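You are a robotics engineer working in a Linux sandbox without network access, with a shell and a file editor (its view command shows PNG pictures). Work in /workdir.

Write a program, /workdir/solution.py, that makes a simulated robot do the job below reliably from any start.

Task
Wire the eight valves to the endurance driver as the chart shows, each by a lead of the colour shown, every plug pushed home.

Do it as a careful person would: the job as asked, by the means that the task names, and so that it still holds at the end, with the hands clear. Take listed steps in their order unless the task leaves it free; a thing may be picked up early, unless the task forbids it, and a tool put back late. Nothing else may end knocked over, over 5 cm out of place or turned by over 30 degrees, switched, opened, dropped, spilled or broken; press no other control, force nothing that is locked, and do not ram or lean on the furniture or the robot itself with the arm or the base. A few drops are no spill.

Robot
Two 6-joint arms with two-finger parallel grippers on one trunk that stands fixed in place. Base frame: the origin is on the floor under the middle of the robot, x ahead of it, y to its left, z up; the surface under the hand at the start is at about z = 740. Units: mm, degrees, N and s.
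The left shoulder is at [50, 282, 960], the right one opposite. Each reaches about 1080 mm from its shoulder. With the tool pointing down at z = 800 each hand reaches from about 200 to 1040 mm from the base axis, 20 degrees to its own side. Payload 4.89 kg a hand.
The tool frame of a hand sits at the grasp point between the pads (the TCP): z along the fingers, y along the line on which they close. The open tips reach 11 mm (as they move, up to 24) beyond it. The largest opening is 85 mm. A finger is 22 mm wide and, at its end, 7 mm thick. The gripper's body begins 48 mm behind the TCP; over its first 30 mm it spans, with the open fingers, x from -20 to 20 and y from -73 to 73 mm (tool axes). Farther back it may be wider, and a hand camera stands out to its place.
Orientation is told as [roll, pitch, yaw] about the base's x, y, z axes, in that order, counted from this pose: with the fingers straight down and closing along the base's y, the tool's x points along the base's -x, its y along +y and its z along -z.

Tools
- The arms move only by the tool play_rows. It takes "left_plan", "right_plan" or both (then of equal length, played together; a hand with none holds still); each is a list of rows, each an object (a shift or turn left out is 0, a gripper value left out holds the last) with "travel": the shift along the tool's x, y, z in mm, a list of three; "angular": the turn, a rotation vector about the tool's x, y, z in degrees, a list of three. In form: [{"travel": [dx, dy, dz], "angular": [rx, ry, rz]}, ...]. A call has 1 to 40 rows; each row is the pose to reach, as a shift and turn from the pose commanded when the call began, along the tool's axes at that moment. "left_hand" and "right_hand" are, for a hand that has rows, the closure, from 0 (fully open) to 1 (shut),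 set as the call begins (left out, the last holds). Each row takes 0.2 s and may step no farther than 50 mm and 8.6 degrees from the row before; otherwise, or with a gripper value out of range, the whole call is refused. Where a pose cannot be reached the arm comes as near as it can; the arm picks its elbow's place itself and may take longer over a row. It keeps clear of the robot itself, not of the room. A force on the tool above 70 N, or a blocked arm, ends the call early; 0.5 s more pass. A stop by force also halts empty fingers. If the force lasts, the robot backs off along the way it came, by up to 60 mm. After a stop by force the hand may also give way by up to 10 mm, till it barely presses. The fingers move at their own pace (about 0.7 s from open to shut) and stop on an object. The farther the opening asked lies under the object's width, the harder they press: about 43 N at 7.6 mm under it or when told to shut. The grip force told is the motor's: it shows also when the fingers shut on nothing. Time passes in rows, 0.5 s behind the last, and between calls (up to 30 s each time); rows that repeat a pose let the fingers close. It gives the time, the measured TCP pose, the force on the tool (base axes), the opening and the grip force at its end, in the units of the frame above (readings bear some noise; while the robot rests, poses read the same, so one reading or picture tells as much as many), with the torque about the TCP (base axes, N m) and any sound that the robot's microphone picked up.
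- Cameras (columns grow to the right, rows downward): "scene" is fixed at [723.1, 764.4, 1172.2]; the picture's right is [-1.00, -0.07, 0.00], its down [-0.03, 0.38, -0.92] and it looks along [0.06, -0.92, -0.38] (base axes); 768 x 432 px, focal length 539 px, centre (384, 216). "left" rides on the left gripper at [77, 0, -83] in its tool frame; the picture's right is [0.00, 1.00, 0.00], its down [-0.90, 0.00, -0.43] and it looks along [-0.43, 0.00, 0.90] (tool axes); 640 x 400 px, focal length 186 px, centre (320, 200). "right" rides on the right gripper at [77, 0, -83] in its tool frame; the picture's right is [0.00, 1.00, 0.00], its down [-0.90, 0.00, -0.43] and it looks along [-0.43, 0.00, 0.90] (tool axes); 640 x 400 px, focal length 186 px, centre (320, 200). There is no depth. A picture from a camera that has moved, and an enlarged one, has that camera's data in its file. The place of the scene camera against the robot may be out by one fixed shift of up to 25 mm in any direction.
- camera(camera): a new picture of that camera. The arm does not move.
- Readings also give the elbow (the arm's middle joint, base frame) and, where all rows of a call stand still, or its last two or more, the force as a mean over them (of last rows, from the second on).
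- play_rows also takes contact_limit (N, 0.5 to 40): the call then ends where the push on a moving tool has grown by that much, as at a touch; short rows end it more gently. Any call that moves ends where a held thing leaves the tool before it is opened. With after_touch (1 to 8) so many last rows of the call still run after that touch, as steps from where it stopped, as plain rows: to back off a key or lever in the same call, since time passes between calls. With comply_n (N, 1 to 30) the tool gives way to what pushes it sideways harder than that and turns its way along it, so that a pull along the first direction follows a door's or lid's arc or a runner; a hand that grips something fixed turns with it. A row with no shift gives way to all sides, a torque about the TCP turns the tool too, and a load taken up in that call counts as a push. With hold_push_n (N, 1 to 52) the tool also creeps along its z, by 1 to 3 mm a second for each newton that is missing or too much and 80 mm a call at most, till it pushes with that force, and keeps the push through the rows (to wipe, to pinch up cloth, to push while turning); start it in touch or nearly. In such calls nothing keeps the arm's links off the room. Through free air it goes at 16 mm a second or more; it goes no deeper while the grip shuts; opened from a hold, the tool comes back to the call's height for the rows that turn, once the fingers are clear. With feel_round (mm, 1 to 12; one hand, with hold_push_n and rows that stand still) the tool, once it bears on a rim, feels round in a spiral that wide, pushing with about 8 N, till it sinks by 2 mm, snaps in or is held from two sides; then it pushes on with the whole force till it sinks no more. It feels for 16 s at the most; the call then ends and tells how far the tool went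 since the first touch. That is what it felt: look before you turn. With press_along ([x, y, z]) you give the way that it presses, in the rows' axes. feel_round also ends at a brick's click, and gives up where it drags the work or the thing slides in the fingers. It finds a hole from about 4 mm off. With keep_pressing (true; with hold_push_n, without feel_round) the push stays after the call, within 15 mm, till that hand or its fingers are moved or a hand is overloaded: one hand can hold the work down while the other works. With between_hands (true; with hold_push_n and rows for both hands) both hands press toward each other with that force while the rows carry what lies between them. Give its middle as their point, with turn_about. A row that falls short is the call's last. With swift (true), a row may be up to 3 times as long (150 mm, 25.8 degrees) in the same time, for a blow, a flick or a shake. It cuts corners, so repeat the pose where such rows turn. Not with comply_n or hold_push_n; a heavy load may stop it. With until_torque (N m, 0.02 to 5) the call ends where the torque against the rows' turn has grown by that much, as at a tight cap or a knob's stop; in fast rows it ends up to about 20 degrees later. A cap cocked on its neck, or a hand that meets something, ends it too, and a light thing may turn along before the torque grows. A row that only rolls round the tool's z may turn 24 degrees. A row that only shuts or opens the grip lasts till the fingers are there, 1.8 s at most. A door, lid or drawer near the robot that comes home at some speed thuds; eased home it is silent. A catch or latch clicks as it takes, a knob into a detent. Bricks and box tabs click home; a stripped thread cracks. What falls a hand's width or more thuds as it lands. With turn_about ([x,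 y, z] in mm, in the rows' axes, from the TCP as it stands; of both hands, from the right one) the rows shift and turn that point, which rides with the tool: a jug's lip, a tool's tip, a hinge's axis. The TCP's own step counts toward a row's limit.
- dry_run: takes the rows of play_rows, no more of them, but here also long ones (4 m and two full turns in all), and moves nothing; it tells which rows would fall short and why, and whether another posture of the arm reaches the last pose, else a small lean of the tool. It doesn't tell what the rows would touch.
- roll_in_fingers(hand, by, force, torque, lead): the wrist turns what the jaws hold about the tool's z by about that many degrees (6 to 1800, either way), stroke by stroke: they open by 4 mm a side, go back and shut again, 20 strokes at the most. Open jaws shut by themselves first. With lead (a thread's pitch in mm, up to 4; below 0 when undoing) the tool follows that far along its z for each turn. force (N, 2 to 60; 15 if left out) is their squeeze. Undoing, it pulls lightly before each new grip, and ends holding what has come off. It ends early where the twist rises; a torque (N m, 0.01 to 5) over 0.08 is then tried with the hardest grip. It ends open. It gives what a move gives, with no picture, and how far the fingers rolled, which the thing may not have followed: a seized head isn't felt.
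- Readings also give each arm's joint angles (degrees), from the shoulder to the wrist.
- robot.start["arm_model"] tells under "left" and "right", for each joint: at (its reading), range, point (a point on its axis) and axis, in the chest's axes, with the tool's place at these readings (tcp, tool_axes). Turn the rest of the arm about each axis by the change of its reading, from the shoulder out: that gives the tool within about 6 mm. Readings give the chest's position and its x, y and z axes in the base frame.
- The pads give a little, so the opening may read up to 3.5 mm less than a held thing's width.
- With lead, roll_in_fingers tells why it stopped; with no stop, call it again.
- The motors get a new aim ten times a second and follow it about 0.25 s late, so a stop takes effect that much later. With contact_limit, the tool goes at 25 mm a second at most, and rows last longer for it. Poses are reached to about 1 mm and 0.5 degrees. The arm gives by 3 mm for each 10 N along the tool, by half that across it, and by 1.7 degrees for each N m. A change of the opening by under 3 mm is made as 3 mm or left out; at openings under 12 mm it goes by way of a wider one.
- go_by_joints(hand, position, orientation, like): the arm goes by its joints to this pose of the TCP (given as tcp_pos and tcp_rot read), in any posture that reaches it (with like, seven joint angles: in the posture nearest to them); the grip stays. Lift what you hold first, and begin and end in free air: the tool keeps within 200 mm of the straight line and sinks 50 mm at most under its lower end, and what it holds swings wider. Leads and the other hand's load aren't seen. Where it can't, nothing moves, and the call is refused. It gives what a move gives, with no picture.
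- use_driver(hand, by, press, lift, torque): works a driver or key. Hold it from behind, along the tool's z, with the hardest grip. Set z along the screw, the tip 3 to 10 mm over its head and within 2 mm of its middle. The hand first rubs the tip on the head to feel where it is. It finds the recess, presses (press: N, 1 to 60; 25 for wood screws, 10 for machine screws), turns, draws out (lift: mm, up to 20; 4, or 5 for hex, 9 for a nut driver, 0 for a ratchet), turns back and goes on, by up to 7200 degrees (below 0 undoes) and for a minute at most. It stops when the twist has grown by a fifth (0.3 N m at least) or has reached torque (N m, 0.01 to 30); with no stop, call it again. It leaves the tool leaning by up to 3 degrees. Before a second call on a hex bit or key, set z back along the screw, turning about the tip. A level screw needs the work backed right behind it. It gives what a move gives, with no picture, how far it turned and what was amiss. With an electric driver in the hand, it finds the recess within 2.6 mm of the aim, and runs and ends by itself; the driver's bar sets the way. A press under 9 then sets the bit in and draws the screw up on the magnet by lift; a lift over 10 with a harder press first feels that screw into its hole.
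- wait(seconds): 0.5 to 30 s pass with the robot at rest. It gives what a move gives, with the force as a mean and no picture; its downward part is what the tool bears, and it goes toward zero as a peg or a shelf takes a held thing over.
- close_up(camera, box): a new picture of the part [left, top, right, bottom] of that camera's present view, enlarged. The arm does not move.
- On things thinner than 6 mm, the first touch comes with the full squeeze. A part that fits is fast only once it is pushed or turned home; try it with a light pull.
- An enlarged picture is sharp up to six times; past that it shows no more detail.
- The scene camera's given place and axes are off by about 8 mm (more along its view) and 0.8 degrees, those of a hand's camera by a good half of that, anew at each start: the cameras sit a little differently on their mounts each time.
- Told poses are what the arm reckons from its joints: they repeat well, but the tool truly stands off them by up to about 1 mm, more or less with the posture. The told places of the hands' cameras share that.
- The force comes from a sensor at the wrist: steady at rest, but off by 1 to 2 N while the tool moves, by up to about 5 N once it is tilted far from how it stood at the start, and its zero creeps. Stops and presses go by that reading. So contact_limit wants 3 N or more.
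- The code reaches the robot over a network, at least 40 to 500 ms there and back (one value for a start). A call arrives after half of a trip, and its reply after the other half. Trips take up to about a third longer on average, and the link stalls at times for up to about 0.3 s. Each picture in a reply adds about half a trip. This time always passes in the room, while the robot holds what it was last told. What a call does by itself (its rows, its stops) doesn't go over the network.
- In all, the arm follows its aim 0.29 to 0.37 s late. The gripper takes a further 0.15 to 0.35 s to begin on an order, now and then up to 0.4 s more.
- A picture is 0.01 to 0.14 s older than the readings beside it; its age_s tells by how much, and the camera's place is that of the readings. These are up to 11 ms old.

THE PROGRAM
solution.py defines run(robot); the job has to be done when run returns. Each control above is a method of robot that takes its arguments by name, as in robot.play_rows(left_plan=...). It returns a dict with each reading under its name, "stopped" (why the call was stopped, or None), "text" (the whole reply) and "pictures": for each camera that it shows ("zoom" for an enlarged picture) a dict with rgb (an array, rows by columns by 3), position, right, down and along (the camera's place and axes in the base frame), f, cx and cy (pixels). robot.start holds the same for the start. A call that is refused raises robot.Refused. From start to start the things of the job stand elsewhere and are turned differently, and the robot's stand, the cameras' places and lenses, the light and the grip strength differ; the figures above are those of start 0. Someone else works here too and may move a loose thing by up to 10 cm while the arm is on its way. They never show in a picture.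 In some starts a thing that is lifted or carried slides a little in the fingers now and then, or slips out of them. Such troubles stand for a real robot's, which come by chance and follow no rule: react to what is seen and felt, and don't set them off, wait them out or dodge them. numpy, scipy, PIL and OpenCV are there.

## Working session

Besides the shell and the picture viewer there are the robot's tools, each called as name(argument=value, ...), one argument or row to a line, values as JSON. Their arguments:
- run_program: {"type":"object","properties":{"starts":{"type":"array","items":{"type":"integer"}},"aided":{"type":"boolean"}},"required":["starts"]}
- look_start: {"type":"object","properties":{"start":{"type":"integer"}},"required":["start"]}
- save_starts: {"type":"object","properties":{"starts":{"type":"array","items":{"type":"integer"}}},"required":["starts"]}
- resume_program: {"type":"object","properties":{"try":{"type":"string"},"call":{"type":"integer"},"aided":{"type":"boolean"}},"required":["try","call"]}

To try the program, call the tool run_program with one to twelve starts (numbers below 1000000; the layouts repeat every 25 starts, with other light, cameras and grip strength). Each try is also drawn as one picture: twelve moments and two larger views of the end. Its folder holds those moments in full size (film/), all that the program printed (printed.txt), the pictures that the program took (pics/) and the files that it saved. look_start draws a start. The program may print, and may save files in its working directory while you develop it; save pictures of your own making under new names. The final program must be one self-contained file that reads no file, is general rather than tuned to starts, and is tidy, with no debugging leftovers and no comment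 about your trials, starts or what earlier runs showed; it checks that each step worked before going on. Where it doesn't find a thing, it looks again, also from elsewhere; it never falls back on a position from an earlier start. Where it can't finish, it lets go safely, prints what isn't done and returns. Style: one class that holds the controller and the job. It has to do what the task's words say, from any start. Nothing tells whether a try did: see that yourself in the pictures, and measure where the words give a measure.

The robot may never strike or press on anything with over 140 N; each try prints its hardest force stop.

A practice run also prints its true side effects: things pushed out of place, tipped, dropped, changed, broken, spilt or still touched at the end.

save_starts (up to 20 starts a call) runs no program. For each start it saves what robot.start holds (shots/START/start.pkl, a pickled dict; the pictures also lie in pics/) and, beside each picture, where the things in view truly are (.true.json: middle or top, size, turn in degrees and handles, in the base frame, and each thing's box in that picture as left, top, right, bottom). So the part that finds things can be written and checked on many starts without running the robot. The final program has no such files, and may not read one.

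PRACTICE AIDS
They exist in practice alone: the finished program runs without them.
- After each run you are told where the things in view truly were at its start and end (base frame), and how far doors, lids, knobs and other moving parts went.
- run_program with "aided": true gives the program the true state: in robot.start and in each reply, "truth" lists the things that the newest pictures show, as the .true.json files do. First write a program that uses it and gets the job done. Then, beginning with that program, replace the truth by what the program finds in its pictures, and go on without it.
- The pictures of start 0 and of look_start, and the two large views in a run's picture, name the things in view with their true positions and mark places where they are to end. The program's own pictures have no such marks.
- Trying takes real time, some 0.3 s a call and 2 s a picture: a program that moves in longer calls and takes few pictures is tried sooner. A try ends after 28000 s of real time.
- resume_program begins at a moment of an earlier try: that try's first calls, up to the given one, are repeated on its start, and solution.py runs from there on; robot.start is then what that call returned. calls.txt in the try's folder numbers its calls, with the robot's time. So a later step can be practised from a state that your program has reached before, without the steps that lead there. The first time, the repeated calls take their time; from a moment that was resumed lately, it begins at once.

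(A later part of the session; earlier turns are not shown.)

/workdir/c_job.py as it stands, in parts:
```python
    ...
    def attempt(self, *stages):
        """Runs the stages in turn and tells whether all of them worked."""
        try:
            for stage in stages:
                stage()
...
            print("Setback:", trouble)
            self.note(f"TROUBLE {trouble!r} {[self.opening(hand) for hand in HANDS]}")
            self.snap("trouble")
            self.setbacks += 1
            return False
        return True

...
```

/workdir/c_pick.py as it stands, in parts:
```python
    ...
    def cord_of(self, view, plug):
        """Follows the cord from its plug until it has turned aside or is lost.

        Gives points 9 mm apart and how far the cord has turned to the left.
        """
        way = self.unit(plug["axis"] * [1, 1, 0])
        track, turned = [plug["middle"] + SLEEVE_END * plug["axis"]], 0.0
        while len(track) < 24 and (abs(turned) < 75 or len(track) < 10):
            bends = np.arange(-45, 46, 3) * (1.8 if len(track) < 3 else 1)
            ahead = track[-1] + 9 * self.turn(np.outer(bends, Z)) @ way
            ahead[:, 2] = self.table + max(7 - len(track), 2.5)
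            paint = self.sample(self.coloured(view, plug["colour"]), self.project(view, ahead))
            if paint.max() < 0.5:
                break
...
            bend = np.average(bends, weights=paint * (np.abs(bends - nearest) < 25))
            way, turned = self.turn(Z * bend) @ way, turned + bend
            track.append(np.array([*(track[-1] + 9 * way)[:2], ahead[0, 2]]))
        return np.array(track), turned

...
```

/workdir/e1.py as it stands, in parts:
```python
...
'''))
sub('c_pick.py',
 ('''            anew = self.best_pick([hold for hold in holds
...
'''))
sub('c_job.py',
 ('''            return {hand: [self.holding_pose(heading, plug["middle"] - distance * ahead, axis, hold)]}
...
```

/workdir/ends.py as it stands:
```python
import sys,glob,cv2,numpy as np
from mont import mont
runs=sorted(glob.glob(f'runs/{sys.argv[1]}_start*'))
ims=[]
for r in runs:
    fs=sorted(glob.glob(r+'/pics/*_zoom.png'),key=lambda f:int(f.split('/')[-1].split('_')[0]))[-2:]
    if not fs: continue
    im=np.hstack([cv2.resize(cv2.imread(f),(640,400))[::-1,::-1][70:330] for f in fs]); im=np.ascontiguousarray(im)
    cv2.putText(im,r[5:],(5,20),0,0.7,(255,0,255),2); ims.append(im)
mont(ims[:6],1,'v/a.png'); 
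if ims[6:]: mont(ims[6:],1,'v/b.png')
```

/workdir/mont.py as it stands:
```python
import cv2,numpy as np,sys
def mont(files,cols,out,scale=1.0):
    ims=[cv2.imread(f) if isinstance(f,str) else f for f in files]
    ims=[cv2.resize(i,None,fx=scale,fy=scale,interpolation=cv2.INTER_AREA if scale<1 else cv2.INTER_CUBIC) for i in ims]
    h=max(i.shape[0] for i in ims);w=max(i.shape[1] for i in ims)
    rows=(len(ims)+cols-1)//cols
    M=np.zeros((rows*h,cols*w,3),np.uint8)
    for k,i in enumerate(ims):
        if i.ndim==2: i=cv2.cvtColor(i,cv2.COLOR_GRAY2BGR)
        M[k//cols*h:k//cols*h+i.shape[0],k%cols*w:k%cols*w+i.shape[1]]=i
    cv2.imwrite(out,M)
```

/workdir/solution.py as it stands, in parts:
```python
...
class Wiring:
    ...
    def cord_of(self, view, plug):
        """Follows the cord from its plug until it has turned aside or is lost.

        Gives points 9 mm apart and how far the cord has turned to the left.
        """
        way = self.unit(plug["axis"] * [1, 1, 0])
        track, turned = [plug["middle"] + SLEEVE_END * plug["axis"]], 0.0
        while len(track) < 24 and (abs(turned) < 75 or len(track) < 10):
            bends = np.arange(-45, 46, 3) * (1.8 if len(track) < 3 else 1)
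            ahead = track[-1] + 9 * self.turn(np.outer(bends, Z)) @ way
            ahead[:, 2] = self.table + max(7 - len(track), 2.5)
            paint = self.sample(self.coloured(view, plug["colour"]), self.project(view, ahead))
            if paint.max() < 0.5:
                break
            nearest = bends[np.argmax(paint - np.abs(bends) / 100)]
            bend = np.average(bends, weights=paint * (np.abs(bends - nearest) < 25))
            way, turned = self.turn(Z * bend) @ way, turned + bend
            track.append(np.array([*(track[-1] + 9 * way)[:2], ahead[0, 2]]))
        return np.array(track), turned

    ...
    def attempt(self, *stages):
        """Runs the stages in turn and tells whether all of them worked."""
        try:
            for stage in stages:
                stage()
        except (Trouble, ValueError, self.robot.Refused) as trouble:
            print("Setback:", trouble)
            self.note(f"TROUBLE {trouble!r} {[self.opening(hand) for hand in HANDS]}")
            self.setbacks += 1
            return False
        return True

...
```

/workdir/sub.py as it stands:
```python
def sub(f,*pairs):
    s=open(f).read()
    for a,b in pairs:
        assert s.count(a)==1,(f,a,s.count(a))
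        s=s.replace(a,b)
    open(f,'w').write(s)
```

run_program(
  starts=[302,410,511,612,713,814,915,117,218,319,420,522],
)

```text
start 302: the program ran to its end; ended at 906 s after 576 calls; force stops 0; side effects: none; picture: runs/021_start302/film.png
truly, at the start (base frame, mm): yellow test lead middle [970.0, 273.0, 743.0]; yellow plug middle [862.0, 260.0, 747.0], turned -70.0 degrees; yellow plug middle [879.0, 215.0, 747.0], turned -70.0 degrees; blue test lead middle [959.0, 193.0, 743.0]; blue plug middle [859.0, 154.0, 747.0], turned -56.0 degrees; blue plug middle [886.0, 114.0, 747.0], turned -56.0 degrees; blue test lead middle [898.0, -66.0, 743.0]; blue plug middle [799.0, -24.0, 747.0], turned -100.0 degrees; blue plug middle [791.0, -71.0, 747.0], turned -100.0 degrees; yellow test lead middle [960.0, 98.0, 743.0]; yellow plug middle [861.0, 55.0, 747.0], turned -54.0 degrees; yellow plug middle [889.0, 16.0, 747.0], turned -54.0 degrees; blue test lead middle [992.0, -224.0, 745.0]; blue plug middle [895.0, -197.0, 747.0], turned -91.0 degrees; blue plug middle [894.0, -245.0, 747.0], turned -90.0 degrees; yellow test lead middle [972.0, -152.0, 743.0]
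truly, at the end (base frame, mm): yellow test lead middle [741.0, -206.0, 814.0]; yellow plug middle [710.0, -137.0, 808.0], turned 125.0 degrees; yellow plug middle [710.0, -276.0, 821.0], turned 8.0 degrees; blue test lead middle [740.0, 112.0, 846.0]; blue plug middle [710.0, 234.0, 821.0], turned 155.0 degrees; blue plug middle [710.0, -10.0, 807.0], turned 25.0 degrees; blue test lead middle [743.0, -218.0, 836.0]; blue plug middle [710.0, -106.0, 807.0], turned 146.0 degrees; blue plug middle [710.0, -322.0, 821.0], turned 5.0 degrees; yellow test lead middle [744.0, 34.0, 839.0]; yellow plug middle [710.0, 142.0, 821.0], turned 147.0 degrees; yellow plug middle [710.0, -74.0, 807.0], turned 27.0 degrees; blue test lead middle [745.0, -284.0, 819.0]; blue plug middle [710.0, -202.0, 807.0], turned 118.0 degrees; blue plug middle [710.0, -368.0, 821.0], turned 45.0 degrees; yellow test lead middle [751.0, 108.0, 833.0]
All eight valves are wired.

start 410: the program ran to its end; ended at 871 s after 561 calls; force stops 0; side effects: none; picture: runs/021_start410/film.png
truly, at the start (base frame, mm): yellow test lead middle [985.0, 404.0, 743.0]; yellow plug middle [878.0, 424.0, 747.0], turned -88.0 degrees; yellow plug middle [880.0, 376.0, 747.0], turned -88.0 degrees; blue test lead middle [950.0, 240.0, 744.0]; blue plug middle [871.0, 316.0, 747.0], turned -124.0 degrees; blue plug middle [852.0, 278.0, 747.0], turned -125.0 degrees; blue test lead middle [931.0, 111.0, 743.0]; blue plug middle [827.0, 138.0, 747.0], turned -92.0 degrees; blue plug middle [826.0, 91.0, 747.0], turned -92.0 degrees; yellow test lead middle [921.0, 233.0, 746.0]; yellow plug middle [822.0, 242.0, 748.0], turned 76.0 degrees; yellow plug middle [822.0, 197.0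, 747.0], turned 116.0 degrees; blue test lead middle [976.0, -108.0, 743.0]; blue plug middle [881.0, -56.0, 747.0], turned -105.0 degrees; blue plug middle [869.0, -102.0, 747.0], turned -105.0 degrees; yellow test lead middle [910.0, -27.0, 743.0]
truly, at the end (base frame, mm): yellow test lead middle [745.0, -55.0, 818.0]; yellow plug middle [710.0, 13.0, 807.0], turned 139.0 degrees; yellow plug middle [710.0, -126.0, 821.0], turned 8.0 degrees; blue test lead middle [741.0, 262.0, 847.0]; blue plug middle [710.0, 384.0, 821.0], turned 162.0 degrees; blue plug middle [710.0, 140.0, 807.0], turned 23.0 degrees; blue test lead middle [743.0, -68.0, 836.0]; blue plug middle [710.0, 44.0, 807.0], turned 150.0 degrees; blue plug middle [710.0, -172.0, 821.0], turned 6.0 degrees; yellow test lead middle [738.0, -144.0, 848.0]; yellow plug middle [710.0, -264.0, 821.0], turned 176.0 degrees; yellow plug middle [710.0, -20.0, 807.0], turned -40.0 degrees; blue test lead middle [751.0, -136.0, 831.0]; blue plug middle [710.0, -53.0, 807.0], turned 161.0 degrees; blue plug middle [710.0, -218.0, 821.0], turned 19.0 degrees; yellow test lead middle [742.0, 184.0, 836.0]
All eight valves are wired.

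start 511: the program ran to its end; ended at 912 s after 589 calls; force stops 0; side effects: none; picture: runs/021_start511/film.png
truly, at the start (base frame, mm): yellow test lead middle [1010.0, 227.0, 743.0]; yellow plug middle [920.0, 285.0, 747.0], turned -112.0 degrees; yellow plug middle [902.0, 240.0, 747.0], turned -112.0 degrees; blue test lead middle [918.0, 193.0, 743.0]; blue plug middle [812.0, 220.0, 747.0], turned -86.0 degrees; blue plug middle [815.0, 172.0, 747.0], turned -86.0 degrees; blue test lead middle [927.0, -31.0, 743.0]; blue plug middle [832.0, 22.0, 747.0], turned -106.0 degrees; blue plug middle [821.0, -25.0, 747.0], turned -106.0 degrees; yellow test lead middle [968.0, 86.0, 743.0]; yellow plug middle [874.0, 118.0, 747.0], turned -107.0 degrees; yellow plug middle [860.0, 72.0, 747.0], turned -107.0 degrees; blue test lead middle [925.0, -159.0, 743.0]; blue plug middle [817.0, -149.0, 747.0], turned -82.0 degrees; blue plug middle [824.0, -197.0, 747.0], turned -82.0 degrees; yellow test lead middle [944.0, -100.0, 743.0]
truly, at the end (base frame, mm): yellow test lead middle [748.0, 156.0, 827.0]; yellow plug middle [710.0, 238.0, 821.0], turned 160.0 degrees; yellow plug middle [710.0, 73.0, 807.0], turned 24.0 degrees; blue test lead middle [753.0, -241.0, 838.0]; blue plug middle [710.0, -152.0, 807.0], turned 148.0 degrees; blue plug middle [710.0, -318.0, 821.0], turned -10.0 degrees; blue test lead middle [738.0, 162.0, 841.0]; blue plug middle [711.0, 284.0, 821.0], turned 160.0 degrees; blue plug middle [710.0, 40.0, 807.0], turned 24.0 degrees; yellow test lead middle [738.0, 86.0, 828.0]; yellow plug middle [710.0, 192.0, 821.0], turned 135.0 degrees; yellow plug middle [710.0, -24.0, 807.0], turned 73.0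 degrees; blue test lead middle [746.0, -165.0, 840.0]; blue plug middle [710.0, -57.0, 807.0], turned 163.0 degrees; blue plug middle [710.0, -272.0, 821.0], turned 15.0 degrees; yellow test lead middle [735.0, -244.0, 879.0]
All eight valves are wired.

start 612: the program ran to its end; ended at 949 s after 551 calls; force stops 0; side effects: none; picture: runs/021_start612/film.png
truly, at the start (base frame, mm): yellow test lead middle [929.0, 452.0, 743.0]; yellow plug middle [821.0, 445.0, 747.0], turned -74.0 degrees; yellow plug middle [835.0, 399.0, 747.0], turned -74.0 degrees; blue test lead middle [964.0, 317.0, 743.0]; blue plug middle [856.0, 315.0, 747.0], turned -76.0 degrees; blue plug middle [868.0, 268.0, 747.0], turned -76.0 degrees; blue test lead middle [908.0, 100.0, 743.0]; blue plug middle [805.0, 132.0, 747.0], turned -95.0 degrees; blue plug middle [801.0, 85.0, 747.0], turned -95.0 degrees; yellow test lead middle [958.0, 203.0, 743.0]; yellow plug middle [851.0, 223.0, 747.0], turned -88.0 degrees; yellow plug middle [853.0, 175.0, 747.0], turned -88.0 degrees; blue test lead middle [953.0, -131.0, 743.0]; blue plug middle [872.0, -60.0, 747.0], turned -119.0 degrees; blue plug middle [849.0, -102.0, 747.0], turned -116.0 degrees; yellow test lead middle [973.0, 21.0, 743.0]
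truly, at the end (base frame, mm): yellow test lead middle [745.0, -53.0, 821.0]; yellow plug middle [710.0, 13.0, 807.0], turned 139.0 degrees; yellow plug middle [710.0, -126.0, 821.0], turned 4.0 degrees; blue test lead middle [745.0, 177.0, 818.0]; blue plug middle [710.0, 246.0, 821.0], turned 158.0 degrees; blue plug middle [710.0, 107.0, 807.0], turned 25.0 degrees; blue test lead middle [742.0, -64.0, 834.0]; blue plug middle [710.0, 44.0, 807.0], turned 161.0 degrees; blue plug middle [710.0, -172.0, 821.0], turned 18.0 degrees; yellow test lead middle [750.0, 256.0, 830.0]; yellow plug middle [710.0, 338.0, 821.0], turned 153.0 degrees; yellow plug middle [710.0, 172.0, 807.0], turned 22.0 degrees; blue test lead middle [738.0, 264.0, 846.0]; blue plug middle [710.0, 384.0, 821.0], turned 175.0 degrees; blue plug middle [710.0, 140.0, 807.0], turned 32.0 degrees; yellow test lead middle [741.0, -146.0, 839.0]
All eight valves are wired.

start 713: the program ran to its end; ended at 1115 s after 565 calls; force stops 0; side effects: none; picture: runs/021_start713/film.png
truly, at the start (base frame, mm): yellow test lead middle [932.0, 385.0, 743.0]; yellow plug middle [824.0, 394.0, 747.0], turned -82.0 degrees; yellow plug middle [831.0, 347.0, 747.0], turned -82.0 degrees; blue test lead middle [967.0, 249.0, 743.0]; blue plug middle [860.0, 257.0, 747.0], turned -81.0 degrees; blue plug middle [868.0, 210.0, 747.0], turned -81.0 degrees; blue test lead middle [915.0, 61.0, 745.0]; blue plug middle [808.0, 86.0, 747.0], turned -92.0 degrees; blue plug middle [814.0, 41.0, 747.0], turned -92.0 degrees; yellow test lead middle [933.0, 140.0, 743.0]; yellow plug middle [829.0, 170.0, 747.0], turned -94.0 degrees; yellow plug middle [826.0, 123.0, 747.0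], turned -94.0 degrees; blue test lead middle [1004.0, -101.0, 743.0]; blue plug middle [897.0, -87.0, 747.0], turned -85.0 degrees; blue plug middle [902.0, -134.0, 747.0], turned -85.0 degrees; yellow test lead middle [901.0, -1.0, 744.0]
truly, at the end (base frame, mm): yellow test lead middle [742.0, -109.0, 812.0]; yellow plug middle [710.0, -38.0, 807.0], turned 136.0 degrees; yellow plug middle [710.0, -176.0, 821.0], turned 10.0 degrees; blue test lead middle [746.0, -189.0, 827.0]; blue plug middle [710.0, -102.0, 807.0], turned 141.0 degrees; blue plug middle [710.0, -268.0, 821.0], turned 12.0 degrees; blue test lead middle [734.0, 212.0, 848.0]; blue plug middle [710.0, 90.0, 807.0], turned -130.0 degrees; blue plug middle [710.0, 334.0, 821.0], turned -65.0 degrees; yellow test lead middle [749.0, 206.0, 826.0]; yellow plug middle [710.0, 288.0, 821.0], turned 157.0 degrees; yellow plug middle [710.0, 122.0, 807.0], turned 20.0 degrees; blue test lead middle [750.0, -110.0, 830.0]; blue plug middle [710.0, -6.0, 807.0], turned 161.0 degrees; blue plug middle [710.0, -222.0, 821.0], turned 19.0 degrees; yellow test lead middle [742.0, 139.0, 833.0]
All eight valves are wired.

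start 814: the program ran to its end; ended at 905 s after 573 calls; force stops 0; side effects: none; picture: runs/021_start814/film.png
truly, at the start (base frame, mm): yellow test lead middle [1002.0, 231.0, 744.0]; yellow plug middle [893.0, 238.0, 747.0], turned -84.0 degrees; yellow plug middle [903.0, 195.0, 747.0], turned -85.0 degrees; blue test lead middle [923.0, 247.0, 743.0]; blue plug middle [817.0, 266.0, 747.0], turned -88.0 degrees; blue plug middle [819.0, 218.0, 747.0], turned -88.0 degrees; blue test lead middle [929.0, 45.0, 743.0]; blue plug middle [825.0, 74.0, 747.0], turned -92.0 degrees; blue plug middle [823.0, 26.0, 747.0], turned -92.0 degrees; yellow test lead middle [937.0, 143.0, 743.0]; yellow plug middle [831.0, 164.0, 747.0], turned -91.0 degrees; yellow plug middle [831.0, 117.0, 747.0], turned -87.0 degrees; blue test lead middle [967.0, -116.0, 743.0]; blue plug middle [862.0, -93.0, 747.0], turned -89.0 degrees; blue plug middle [862.0, -141.0, 747.0], turned -89.0 degrees; yellow test lead middle [931.0, -47.0, 743.0]
truly, at the end (base frame, mm): yellow test lead middle [738.0, -189.0, 877.0]; yellow plug middle [710.0, -70.0, 807.0], turned -133.0 degrees; yellow plug middle [710.0, -314.0, 821.0], turned -84.0 degrees; blue test lead middle [741.0, 212.0, 844.0]; blue plug middle [710.0, 334.0, 821.0], turned 169.0 degrees; blue plug middle [710.0, 90.0, 807.0], turned 15.0 degrees; blue test lead middle [747.0, -115.0, 840.0]; blue plug middle [710.0, -7.0, 807.0], turned 165.0 degrees; blue plug middle [710.0, -222.0, 821.0], turned 5.0 degrees; yellow test lead middle [742.0, 134.0, 834.0]; yellow plug middle [710.0, 242.0, 821.0], turned 159.0 degrees; yellow plug middle [710.0, 26.0, 807.0], turned 16.0 degrees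; blue test lead middle [752.0, -185.0, 833.0]; blue plug middle [710.0, -102.0, 807.0], turned 163.0 degrees; blue plug middle [710.0, -268.0, 821.0], turned 24.0 degrees; yellow test lead middle [751.0, 205.0, 830.0]
All eight valves are wired.

start 915: the program ran to its end; ended at 1175 s after 599 calls; force stops 0; side effects: none; picture: runs/021_start915/film.png
truly, at the start (base frame, mm): yellow test lead middle [907.0, 330.0, 743.0]; yellow plug middle [803.0, 298.0, 747.0], turned -60.0 degrees; yellow plug middle [827.0, 257.0, 747.0], turned -60.0 degrees; blue test lead middle [960.0, 147.0, 743.0]; blue plug middle [855.0, 170.0, 747.0], turned -90.0 degrees; blue plug middle [855.0, 122.0, 747.0], turned -90.0 degrees; blue test lead middle [945.0, -53.0, 743.0]; blue plug middle [839.0, -33.0, 747.0], turned -88.0 degrees; blue plug middle [841.0, -81.0, 747.0], turned -88.0 degrees; yellow test lead middle [922.0, 25.0, 743.0]; yellow plug middle [823.0, 69.0, 747.0], turned -101.0 degrees; yellow plug middle [813.0, 22.0, 747.0], turned -101.0 degrees; blue test lead middle [962.0, -208.0, 743.0]; blue plug middle [856.0, -192.0, 747.0], turned -86.0 degrees; blue plug middle [859.0, -240.0, 747.0], turned -86.0 degrees; yellow test lead middle [928.0, -135.0, 743.0]
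truly, at the end (base frame, mm): yellow test lead middle [750.0, 105.0, 829.0]; yellow plug middle [710.0, 188.0, 821.0], turned 156.0 degrees; yellow plug middle [710.0, 22.0, 807.0], turned 19.0 degrees; blue test lead middle [738.0, -211.0, 821.0]; blue plug middle [710.0, -107.0, 807.0], turned 164.0 degrees; blue plug middle [710.0, -322.0, 821.0], turned 11.0 degrees; blue test lead middle [737.0, 114.0, 845.0]; blue plug middle [710.0, 234.0, 821.0], turned 176.0 degrees; blue plug middle [710.0, -10.0, 807.0], turned 30.0 degrees; yellow test lead middle [736.0, -294.0, 843.0]; yellow plug middle [710.0, -170.0, 807.0], turned 143.0 degrees; yellow plug middle [710.0, -414.0, 821.0], turned 6.0 degrees; blue test lead middle [749.0, -286.0, 826.0]; blue plug middle [710.0, -202.0, 807.0], turned 160.0 degrees; blue plug middle [710.0, -368.0, 821.0], turned 5.0 degrees; yellow test lead middle [742.0, 38.0, 835.0]
All eight valves are wired.

start 117: the program ran to its end; ended at 864 s after 578 calls; force stops 0; side effects: none; picture: runs/021_start117/film.png
truly, at the start (base frame, mm): yellow test lead middle [938.0, 280.0, 743.0]; yellow plug middle [881.0, 363.0, 747.0], turned -124.0 degrees; yellow plug middle [833.0, 329.0, 747.0], turned -128.0 degrees; blue test lead middle [928.0, 244.0, 745.0]; blue plug middle [816.0, 272.0, 747.0], turned -95.0 degrees; blue plug middle [831.0, 226.0, 747.0], turned -96.0 degrees; blue test lead middle [919.0, 66.0, 743.0]; blue plug middle [812.0, 86.0, 747.0], turned -85.0 degrees; blue plug middle [815.0, 38.0, 747.0], turned -87.0 degrees; yellow test lead middle [916.0, 138.0, 743.0]; yellow plug middle [815.0, 170.0, 747.0], turned -96.0 degrees; yellow plug middle [807.0, 123.0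, 747.0], turned -92.0 degrees; blue test lead middle [967.0, -173.0, 744.0]; blue plug middle [894.0, -94.0, 747.0], turned -125.0 degrees; blue plug middle [867.0, -134.0, 747.0], turned -123.0 degrees; yellow test lead middle [919.0, -111.0, 743.0]
truly, at the end (base frame, mm): yellow test lead middle [751.0, 205.0, 831.0]; yellow plug middle [710.0, 288.0, 821.0], turned 156.0 degrees; yellow plug middle [710.0, 122.0, 807.0], turned 20.0 degrees; blue test lead middle [754.0, -190.0, 835.0]; blue plug middle [710.0, -102.0, 807.0], turned 167.0 degrees; blue plug middle [710.0, -268.0, 821.0], turned 1.0 degrees; blue test lead middle [745.0, -115.0, 839.0]; blue plug middle [710.0, -7.0, 807.0], turned 163.0 degrees; blue plug middle [710.0, -222.0, 821.0], turned 15.0 degrees; yellow test lead middle [742.0, 134.0, 834.0]; yellow plug middle [710.0, 242.0, 821.0], turned 156.0 degrees; yellow plug middle [710.0, 26.0, 807.0], turned 20.0 degrees; blue test lead middle [730.0, 208.0, 883.0]; blue plug middle [710.0, 334.0, 821.0], turned -95.0 degrees; blue plug middle [710.0, 90.0, 807.0], turned -57.0 degrees; yellow test lead middle [737.0, -193.0, 851.0]
All eight valves are wired.

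start 218: the program crashed; ended at 144 s after 91 calls; force stops 0; side effects: none; picture: runs/021_start218/film.png
truly, at the start (base frame, mm): yellow test lead middle [997.0, 303.0, 743.0]; yellow plug middle [896.0, 344.0, 747.0], turned -99.0 degrees; yellow plug middle [889.0, 296.0, 747.0], turned -99.0 degrees; blue test lead middle [916.0, 230.0, 744.0]; blue plug middle [818.0, 280.0, 747.0], turned -103.0 degrees; blue plug middle [811.0, 233.0, 747.0], turned -105.0 degrees; blue test lead middle [937.0, 52.0, 743.0]; blue plug middle [831.0, 68.0, 747.0], turned -86.0 degrees; blue plug middle [835.0, 20.0, 747.0], turned -86.0 degrees; yellow test lead middle [952.0, 168.0, 745.0]; yellow plug middle [846.0, 177.0, 747.0], turned -80.0 degrees; yellow plug middle [849.0, 130.0, 747.0], turned -85.0 degrees; blue test lead middle [957.0, -123.0, 743.0]; blue plug middle [851.0, -106.0, 747.0], turned -86.0 degrees; blue plug middle [854.0, -154.0, 747.0], turned -86.0 degrees; yellow test lead middle [958.0, -24.0, 743.0]
truly, at the end (base frame, mm): yellow test lead middle [749.0, -112.0, 824.0]; yellow plug middle [710.0, -38.0, 807.0], turned 140.0 degrees; yellow plug middle [710.0, -176.0, 821.0], turned 8.0 degrees; blue test lead middle [916.0, 230.0, 744.0]; blue plug middle [818.0, 280.0, 747.0], turned -103.0 degrees; blue plug middle [811.0, 233.0, 747.0], turned -105.0 degrees; blue test lead middle [937.0, 52.0, 743.0]; blue plug middle [831.0, 68.0, 747.0], turned -86.0 degrees; blue plug middle [835.0, 20.0, 747.0], turned -86.0 degrees; yellow test lead middle [952.0, 168.0, 745.0]; yellow plug middle [846.0, 177.0, 747.0], turned -80.0 degrees; yellow plug middle [849.0, 130.0, 747.0], turned -85.0 degrees; blue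 test lead middle [957.0, -123.0, 743.0]; blue plug middle [851.0, -106.0, 747.0], turned -86.0 degrees; blue plug middle [854.0, -154.0, 747.0], turned -86.0 degrees; yellow test lead middle [958.0, -24.0, 743.0]
Traceback (most recent call last):
  File "solution.py", line 1389, in run
    W.work()
    ~~~~~~^^
  File "solution.py", line 1299, in work
    if self.attempt(*recovery, self.carry_on):
       ~~~~~~~~~~~~^^^^^^^^^^^^^^^^^^^^^^^^^^
  File "solution.py", line 1278, in attempt
    stage()
    ~~~~~^^
  File "solution.py", line 1269, in carry_on
    self.step()
    ~~~~~~~~~^^
  File "solution.py", line 1258, in step
    self.pick()
    ~~~~~~~~~^^
  File "solution.py", line 886, in pick
    plan = self.survey()
  File "solution.py", line 842, in survey
    holds += self.holds_in(view, corner, [340, width + 40], 2.5)
             ~~~~~~~~~~~~~^^^^^^^^^^^^^^^^^^^^^^^^^^^^^^^^^^^^^^
  File "solution.py", line 781, in holds_in
    track, plug["bend"] = self.cord_of(view, plug)
                          ~~~~~~~~~~~~^^^^^^^^^^^^
  File "solution.py", line 760, in cord_of
    bend = np.average(bends, weights=paint * (np.abs(bends - nearest) < 25))
ZeroDivisionError: Weights sum to zero, can't be normalized

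start 319: the program ran to its end; ended at 934 s after 549 calls; force stops 0; side effects: none; picture: runs/021_start319/film.png
truly, at the start (base frame, mm): yellow test lead middle [967.0, 316.0, 743.0]; yellow plug middle [860.0, 306.0, 747.0], turned -72.0 degrees; yellow plug middle [875.0, 261.0, 747.0], turned -72.0 degrees; blue test lead middle [1006.0, 211.0, 743.0]; blue plug middle [900.0, 192.0, 747.0], turned -67.0 degrees; blue plug middle [919.0, 148.0, 747.0], turned -67.0 degrees; blue test lead middle [941.0, 25.0, 744.0]; blue plug middle [833.0, 36.0, 747.0], turned -83.0 degrees; blue plug middle [839.0, -11.0, 747.0], turned -83.0 degrees; yellow test lead middle [944.0, 117.0, 743.0]; yellow plug middle [834.0, 127.0, 747.0], turned -77.0 degrees; yellow plug middle [845.0, 80.0, 747.0], turned -77.0 degrees; blue test lead middle [922.0, -195.0, 743.0]; blue plug middle [823.0, -152.0, 747.0], turned -101.0 degrees; blue plug middle [814.0, -199.0, 747.0], turned -101.0 degrees; yellow test lead middle [896.0, -23.0, 743.0]
truly, at the end (base frame, mm): yellow test lead middle [745.0, -156.0, 815.0]; yellow plug middle [710.0, -87.0, 807.0], turned 140.0 degrees; yellow plug middle [710.0, -226.0, 821.0], turned 6.0 degrees; blue test lead middle [739.0, 162.0, 845.0]; blue plug middle [710.0, 284.0, 821.0], turned 166.0 degrees; blue plug middle [710.0, 40.0, 807.0], turned 16.0 degrees; blue test lead middle [743.0, -169.0, 838.0]; blue plug middle [710.0, -57.0, 807.0], turned 147.0 degrees; blue plug middle [710.0, -272.0, 821.0], turned 6.0 degrees; yellow test lead middle [736.0, -242.0, 850.0]; yellow plug middle [710.0, -120.0, 807.0], turned 146.0 degrees; yellow plug middle [710.0, -364.0, 821.0], turned -21.0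 degrees; blue test lead middle [753.0, -235.0, 834.0]; blue plug middle [710.0, -152.0, 807.0], turned 162.0 degrees; blue plug middle [710.0, -318.0, 821.0], turned 13.0 degrees; yellow test lead middle [742.0, 87.0, 840.0]
All eight valves are wired.

start 420: the program ran to its end; ended at 872 s after 577 calls; force stops 0; side effects: none; picture: runs/021_start420/film.png
truly, at the start (base frame, mm): yellow test lead middle [949.0, 373.0, 743.0]; yellow plug middle [841.0, 378.0, 747.0], turned -80.0 degrees; yellow plug middle [850.0, 331.0, 747.0], turned -80.0 degrees; blue test lead middle [970.0, 223.0, 743.0]; blue plug middle [865.0, 247.0, 747.0], turned -90.0 degrees; blue plug middle [865.0, 199.0, 747.0], turned -90.0 degrees; blue test lead middle [945.0, 43.0, 743.0]; blue plug middle [846.0, 83.0, 747.0], turned -99.0 degrees; blue plug middle [838.0, 36.0, 747.0], turned -99.0 degrees; yellow test lead middle [928.0, 145.0, 743.0]; yellow plug middle [822.0, 169.0, 747.0], turned -90.0 degrees; yellow plug middle [822.0, 121.0, 747.0], turned -90.0 degrees; blue test lead middle [929.0, -145.0, 743.0]; blue plug middle [832.0, -109.0, 747.0], turned -105.0 degrees; blue plug middle [820.0, -155.0, 747.0], turned -105.0 degrees; yellow test lead middle [966.0, -35.0, 743.0]
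truly, at the end (base frame, mm): yellow test lead middle [743.0, -106.0, 813.0]; yellow plug middle [710.0, -38.0, 807.0], turned 139.0 degrees; yellow plug middle [710.0, -176.0, 821.0], turned 6.0 degrees; blue test lead middle [745.0, 129.0, 820.0]; blue plug middle [710.0, 196.0, 821.0], turned 160.0 degrees; blue plug middle [710.0, 58.0, 807.0], turned 22.0 degrees; blue test lead middle [744.0, -117.0, 843.0]; blue plug middle [710.0, -6.0, 807.0], turned 146.0 degrees; blue plug middle [710.0, -222.0, 821.0], turned 5.0 degrees; yellow test lead middle [737.0, -193.0, 846.0]; yellow plug middle [710.0, -70.0, 807.0], turned 143.0 degrees; yellow plug middle [710.0, -314.0, 821.0], turned 5.0 degrees; blue test lead middle [736.0, 214.0, 849.0]; blue plug middle [710.0, 334.0, 821.0], turned -153.0 degrees; blue plug middle [710.0, 90.0, 807.0], turned 28.0 degrees; yellow test lead middle [744.0, 139.0, 832.0]
All eight valves are wired.

start 522: the program ran to its end; ended at 923 s after 586 calls; force stops 0; side effects: none; picture: runs/021_start522/film.png
truly, at the start (base frame, mm): yellow test lead middle [958.0, 376.0, 743.0]; yellow plug middle [850.0, 364.0, 747.0], turned -71.0 degrees; yellow plug middle [866.0, 319.0, 747.0], turned -71.0 degrees; blue test lead middle [916.0, 215.0, 743.0]; blue plug middle [815.0, 250.0, 747.0], turned -96.0 degrees; blue plug middle [810.0, 202.0, 747.0], turned -96.0 degrees; blue test lead middle [945.0, 34.0, 743.0]; blue plug middle [848.0, 81.0, 747.0], turned -103.0 degrees; blue plug middle [838.0, 34.0, 747.0], turned -103.0 degrees; yellow test lead middle [928.0, 145.0, 743.0]; yellow plug middle [823.0, 169.0, 747.0], turned -90.0 degrees; yellow plug middle [823.0, 121.0,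 747.0], turned -90.0 degrees; blue test lead middle [986.0, -105.0, 744.0]; blue plug middle [902.0, -40.0, 747.0], turned -82.0 degrees; blue plug middle [908.0, -88.0, 747.0], turned -82.0 degrees; yellow test lead middle [908.0, -31.0, 743.0]
truly, at the end (base frame, mm): yellow test lead middle [745.0, -106.0, 812.0]; yellow plug middle [710.0, -37.0, 807.0], turned 140.0 degrees; yellow plug middle [710.0, -176.0, 821.0], turned 9.0 degrees; blue test lead middle [751.0, -190.0, 830.0]; blue plug middle [710.0, -103.0, 807.0], turned 153.0 degrees; blue plug middle [710.0, -268.0, 821.0], turned 6.0 degrees; blue test lead middle [744.0, -118.0, 838.0]; blue plug middle [710.0, -7.0, 807.0], turned 150.0 degrees; blue plug middle [710.0, -222.0, 821.0], turned 7.0 degrees; yellow test lead middle [740.0, 134.0, 831.0]; yellow plug middle [710.0, 242.0, 821.0], turned 157.0 degrees; yellow plug middle [710.0, 26.0, 807.0], turned 20.0 degrees; blue test lead middle [737.0, 208.0, 846.0]; blue plug middle [710.0, 334.0, 821.0], turned 90.0 degrees; blue plug middle [710.0, 90.0, 807.0], turned -75.0 degrees; yellow test lead middle [737.0, -194.0, 847.0]
All eight valves are wired.
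```

```bash
cd /workdir && ls runs | tail -14 && cat > e6.py <<'EOF'
from sub import sub
sub('c_pick.py',
 ('''            nearest = bends[np.argmax(paint - np.abs(bends) / 100)]
''','''            nearest = bends[np.argmax(paint - np.abs(bends) / 100 + (paint >= 0.5))]
'''))
sub('c_job.py',
 ('''        except (Trouble, ValueError, self.robot.Refused) as trouble:
''','''        except (Trouble, ArithmeticError, LookupError, ValueError, self.robot.Refused) as trouble:
'''))
EOF
python e6.py && grep -n "nearest = \|except (" c_*.py
for r in runs/021_*; do echo "== $r pushes $(grep -c '\] push' $r/log.txt) hanging-None $(grep -c 'hanging None' $r/log.txt) held-None $(grep -c 'held [a-z]* None' $r/log.txt) inspect-views $(grep -c seated $r/log.txt) offsets $(grep '\] push' $r/log.txt | awk '$6!="0"||$7!="0"' | wc -l)"; grep "TROUBLE\|SHORT\|SOUND" $r/log.txt | cut -c1-200; done
```

```text
020_start1024
020_start302
021_start117
021_start218
021_start302
021_start319
021_start410
021_start420
021_start511
021_start522
021_start612
021_start713
021_start814
021_start915
c_job.py:385:        except (Trouble, ArithmeticError, LookupError, ValueError, self.robot.Refused) as trouble:
c_pick.py:32:            nearest = bends[np.argmax(paint - np.abs(bends) / 100 + (paint >= 0.5))]
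== runs/021_start117 pushes 48 hanging-None 1 held-None 0 inspect-views 16 offsets 0
== runs/021_start218 pushes 6 hanging-None 0 held-None 0 inspect-views 2 offsets 0
== runs/021_start302 pushes 50 hanging-None 0 held-None 0 inspect-views 16 offsets 4
[813 c518 s0] SHORT [('left', ([ 834.5,   83.4, 1238.2]), ([ 834.17,   42.76, 1348.11])), ('right', ([ 842.9,  -70.9, 1140.4]), ([ 868.05,    7.72, 1050.29]))]
[814 c519 s0] SHORT [('left', ([ 834.2,   81.8, 1242.8]), ([ 834.17,   42.76, 1348.11])), ('right', ([ 842.1,  -70.8, 1139.4]), ([ 868.05,    7.72, 1050.29]))]
[815 c520 s0] SHORT [('left', ([ 834.7,   80.7, 1246.8]), ([ 834.17,   42.76, 1348.11])), ('right', ([ 841.2,  -71.3, 1138.2]), ([ 868.05,    7.72, 1050.29]))]
== runs/021_start319 pushes 48 hanging-None 0 held-None 0 inspect-views 16 offsets 0
== runs/021_start410 pushes 49 hanging-None 0 held-None 0 inspect-views 16 offsets 3
== runs/021_start420 pushes 50 hanging-None 0 held-None 0 inspect-views 16 offsets 4
== runs/021_start511 pushes 48 hanging-None 0 held-None 0 inspect-views 16 offsets 0
== runs/021_start522 pushes 49 hanging-None 0 held-None 0 inspect-views 16 offsets 3
[800 c509 s0] SHORT [('left', ([840.8,  -1.9, 999.8]), ([839.4 , -34.79, 824.81])), ('right', ([ 746. , -358.3, 1108. ]), ([ 740.94, -364.79, 1110.01]))]
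== runs/021_start612 pushes 48 hanging-None 2 held-None 0 inspect-views 16 offsets 0
== runs/021_start713 pushes 48 hanging-None 0 held-None 0 inspect-views 16 offsets 0
== runs/021_start814 pushes 48 hanging-None 0 held-None 0 inspect-views 16 offsets 0
== runs/021_start915 pushes 61 hanging-None 0 held-None 0 inspect-views 16 offsets 16
```

```bash
cd /workdir && python ends.py 021 && python -c "
import cv2
for n in 'ab':
    im=cv2.imread(f'v/{n}.png'); cv2.imwrite(f'v/{n}.png',cv2.resize(im,None,fx=0.75,fy=0.75,interpolation=cv2.INTER_AREA))"
```

```text
(no output)
```

View /workdir/v/a.png

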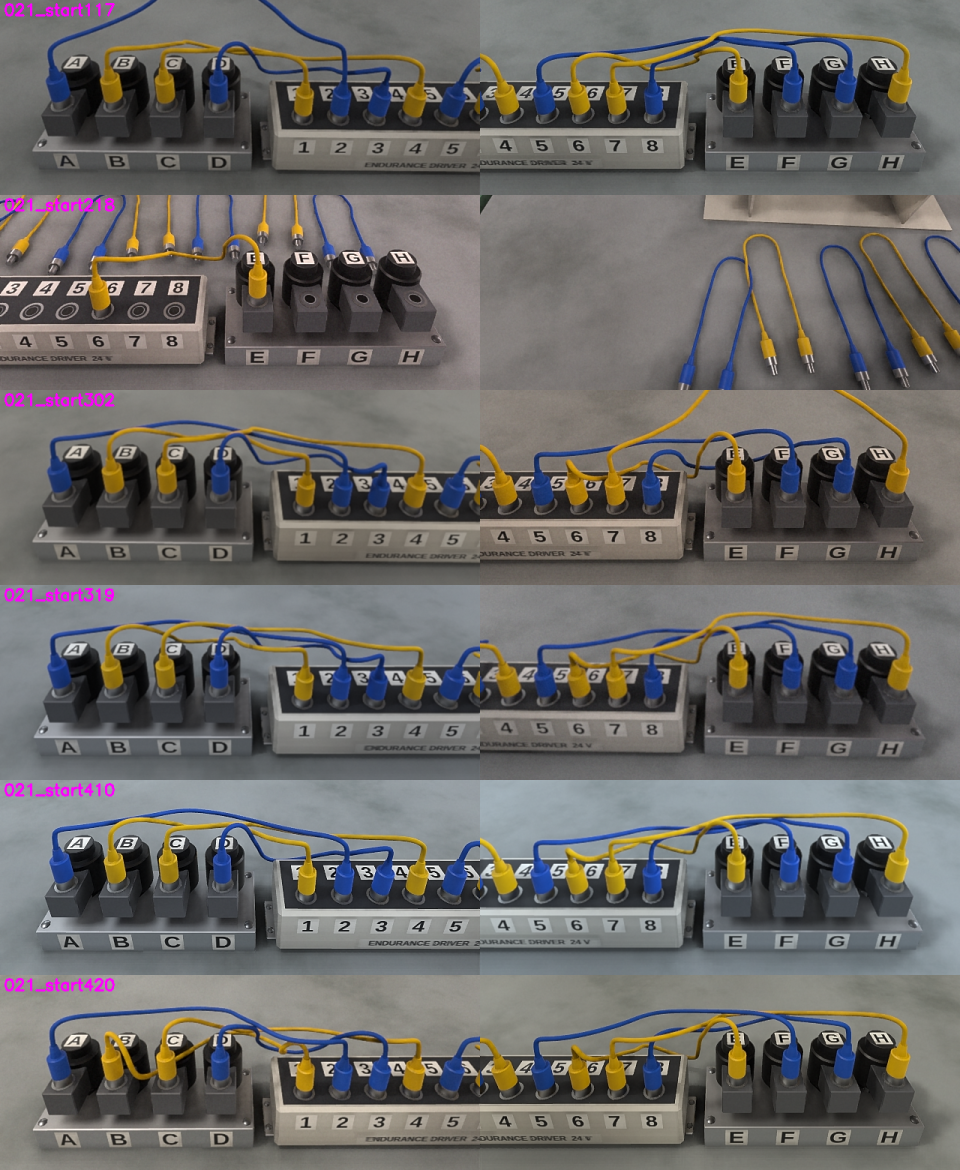

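View /workdir/v/b.png

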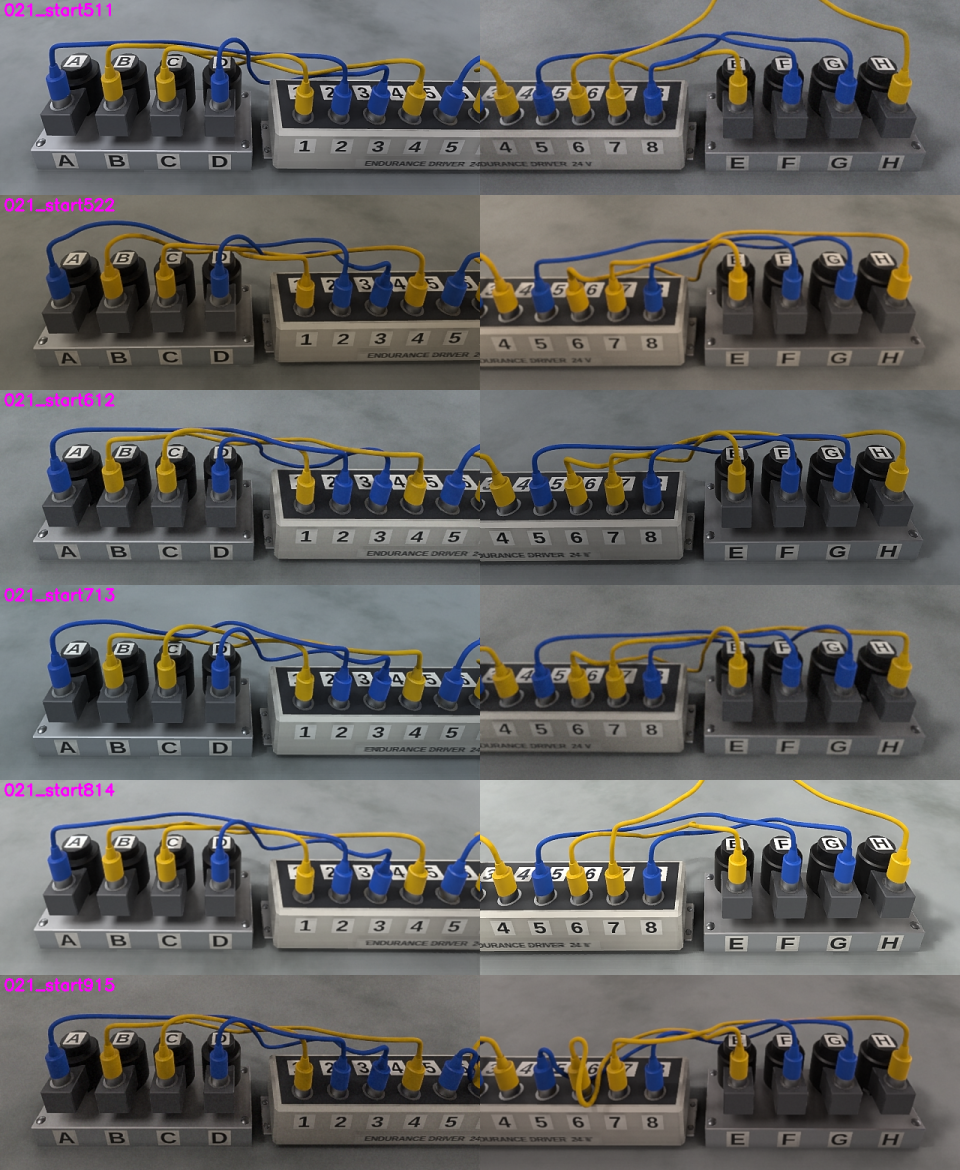

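```bash
cd /workdir && grep -n -B14 -A12 "813 c518 s0. SHORT" runs/021_start302/log.txt | cut -c1-190; echo; grep -B4 -A3 "SHORT" runs/021_start522/log.txt | cut -c1-260; echo; grep "\] push" runs/021_start915/log.txt | awk '{k=$5; c[k]++} END{for(k in c) printf "%s:%d ",k,c[k]}'; echo; grep "\] push 8 " runs/021_start915/log.txt | cut -c1-130
```

```text
291-[774 c497 s0] survey right cost 13.6 along 0 at [ 933.05 -344.33  746.99] hd 87 pitch 0 room [32.52 32.52] bend 82 open 26.0 yellow [ 933.05 -344.33  746.99] [-0.05 -1.    0.08] tip [ 93
292-[779 c499 s0] hover right cost 28.7 along 0 at [ 932.67 -345.1   746.81] hd 88 pitch 0 room [32.52 32.52] bend -1 open 26.0 yellow [ 932.67 -345.1   746.81] [-0.03 -1.    0.02] tip [ 933
293-[784 c502 s0] down [-0.07 -0.    0.81] None
294-[785 c503 s0] width 14.0
295-[790 c504 s0] STEP (10, 15, 'yellow') held ['right'] ready [] plugged [0, 1, 2, 3, 4, 5, 6, 7, 8, 9, 11, 12, 13, 14]
296-[799 c507 s0] hanging yellow [ 822.41  -63.31 1047.99] [-0.04  0.01  1.  ] tip [ 823.69  -63.77 1017.32] s1.00 f0.79
297-[799 c508 s0] hanging yellow [ 823.02  -63.52 1047.96] [-0.02  0.01  1.  ] tip [ 823.71  -63.75 1017.27] s1.00 f0.82
298-[799 c509 s0] hanging yellow [ 823.26  -63.61 1048.07] [-0.02  0.01  1.  ] tip [ 823.96  -63.81 1017.38] s1.00 f0.83
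299-[802 c511 s0] hanging yellow [ 822.09  -63.2  1048.09] [0. 0. 1.] tip [ 822.06  -63.31 1017.39] s1.00 f0.89
300-[802 c512 s0] hanging yellow [ 822.08  -63.17 1048.1 ] [0. 0. 1.] tip [ 822.07  -63.27 1017.4 ] s1.00 f0.93
301-[802 c513 s0] hanging yellow [ 821.9   -63.14 1048.11] [-0.  0.  1.] tip [ 822.03  -63.28 1017.41] s1.00 f0.91
302-[805 c515 s0] hanging yellow [ 822.56  -63.42 1047.77] [ 0.02 -0.01  1.  ] tip [ 821.88  -63.25 1017.08] s1.00 f0.97
303-[807 c517 s0] held left yellow [ 6.17  0.18 17.82] [-0.83 -0.01 -0.55] tip [31.76  0.47 34.78] s1.00 f0.97 width 14.8
304-[807 c517 s0] STEP (10, 15, 'yellow') held ['right', 'left'] ready ['left'] plugged [0, 1, 2, 3, 4, 5, 6, 7, 8, 9, 11, 12, 13, 14]
305:[813 c518 s0] SHORT [('left', ([ 834.5,   83.4, 1238.2]), ([ 834.17,   42.76, 1348.11])), ('right', ([ 842.9,  -70.9, 1140.4]), ([ 868.05,    7.72, 1050.29]))]
306-[814 c519 s0] SHORT [('left', ([ 834.2,   81.8, 1242.8]), ([ 834.17,   42.76, 1348.11])), ('right', ([ 842.1,  -70.8, 1139.4]), ([ 868.05,    7.72, 1050.29]))]
307-[815 c520 s0] SHORT [('left', ([ 834.7,   80.7, 1246.8]), ([ 834.17,   42.76, 1348.11])), ('right', ([ 841.2,  -71.3, 1138.2]), ([ 868.05,    7.72, 1050.29]))]
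308-[820 c524 s0] hanging yellow [861.92  97.6  958.07] [-0.22  0.03  0.98] tip [868.65  96.65 928.14] s1.00 f0.82
309-[820 c525 s0] hanging yellow [876.7   12.72 955.4 ] [-0.24  0.34  0.91] tip [884.14   2.34 927.48] s0.99 f0.84
310-[820 c526 s0] hanging yellow [814.11  27.81 955.75] [-0.05  0.28  0.96] tip [815.53  19.27 926.3 ] s0.99 f0.81
311-[830 c528 s0] hanging yellow [823.36  51.46 952.87] [-0.07  0.22  0.97] tip [825.39  44.85 922.96] s1.00 f0.72
312-[830 c529 s0] hanging yellow [871.91  40.71 952.66] [-0.28  0.23  0.93] tip [880.4   33.73 923.99] s0.98 f0.86
313-[830 c530 s0] hanging yellow [841.76  26.53 952.9 ] [-0.16  0.29  0.94] tip [846.79  17.72 923.92] s0.99 f0.85
314-[840 c532 s0] hanging yellow [849.21  40.43 952.23] [-0.23  0.22  0.95] tip [856.22  33.63 923.12] s0.99 f0.84
315-[840 c533 s0] hanging yellow [850.    40.91 952.31] [-0.23  0.22  0.95] tip [857.13  34.29 923.2 ] s0.99 f0.86
316-[840 c534 s0] hanging yellow [849.58  40.61 952.18] [-0.23  0.22  0.95] tip [856.75  33.93 923.09] s0.99 f0.87
317-[843 c536 s0] hanging yellow [849.68  40.68 951.55] [-0.21  0.23  0.95] tip [856.13  33.7  922.36] s1.00 f0.76

[794 c504 s0] seated {1: 1.0, 2: 1.0, 3: 1.0, 4: 1.0, 6: 1.0, 7: 1.0}
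[794 c505 s0] seated {9: 1.0, 10: 1.0, 11: 0.99, 12: 1.0, 13: 1.0, 14: 1.0, 15: 1.0}
[794 c505 s0] STEP (5, 0, 'blue') held [] ready [] plugged [1, 2, 3, 4, 6, 7, 8, 9, 10, 11, 12, 13, 14, 15]
[796 c508 s0] survey left cost 14.4 along 0 at [839.4  -34.79 745.6 ] hd 62 pitch 0 room [32.52 32.52] bend -83 open 26.0 blue [839.4  -34.79 745.6 ] [ 0.47  0.88 -0.04] tip [825.06 -61.92 746.76] s0.87 f0.66
[800 c509 s0] SHORT [('left', ([840.8,  -1.9, 999.8]), ([839.4 , -34.79, 824.81])), ('right', ([ 746. , -358.3, 1108. ]), ([ 740.94, -364.79, 1110.01]))]
[802 c511 s0] hover left cost 43.9 along 38.4 at [860.52  -2.26 745.01] hd 43 pitch 5 room [37.9 37.9] bend -48 open 15.2 blue [840.89 -35.13 746.2 ] [ 0.47  0.88 -0.02] tip [826.44 -62.21 746.73] s0.99 f0.79
[807 c514 s0] down [ 0.3   0.29 -0.28] None
[809 c515 s0] width 2.9

0:3 1:3 2:3 3:3 4:3 5:3 6:3 7:3 8:5 9:10 10:5 11:5 12:3 13:3 14:3 15:3 
[420 c217 s0] push 8 0 0 3.0: off [-1.02 -0.33 10.69] F [-0.8  1.6 12.5] False
[427 c221 s0] push 8 -1.5 0 3.0: off [-2.26 -0.63 10.79] F [-1.   1.2 12.4] False
[434 c225 s0] push 8 1.5 0 3.0: off [0.4  0.1  6.33] F [-2.5  1.5  5.4] False
[436 c226 s0] push 8 1.5 0 -7.0: off [ 0.7   0.1  -0.37] F [-3.   2.2 11.6] True
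[437 c227 s0] push 8 1.5 0 1.1: off [ 1.    0.   -0.17] F [-0.1 -0.2 -5.2] False
```

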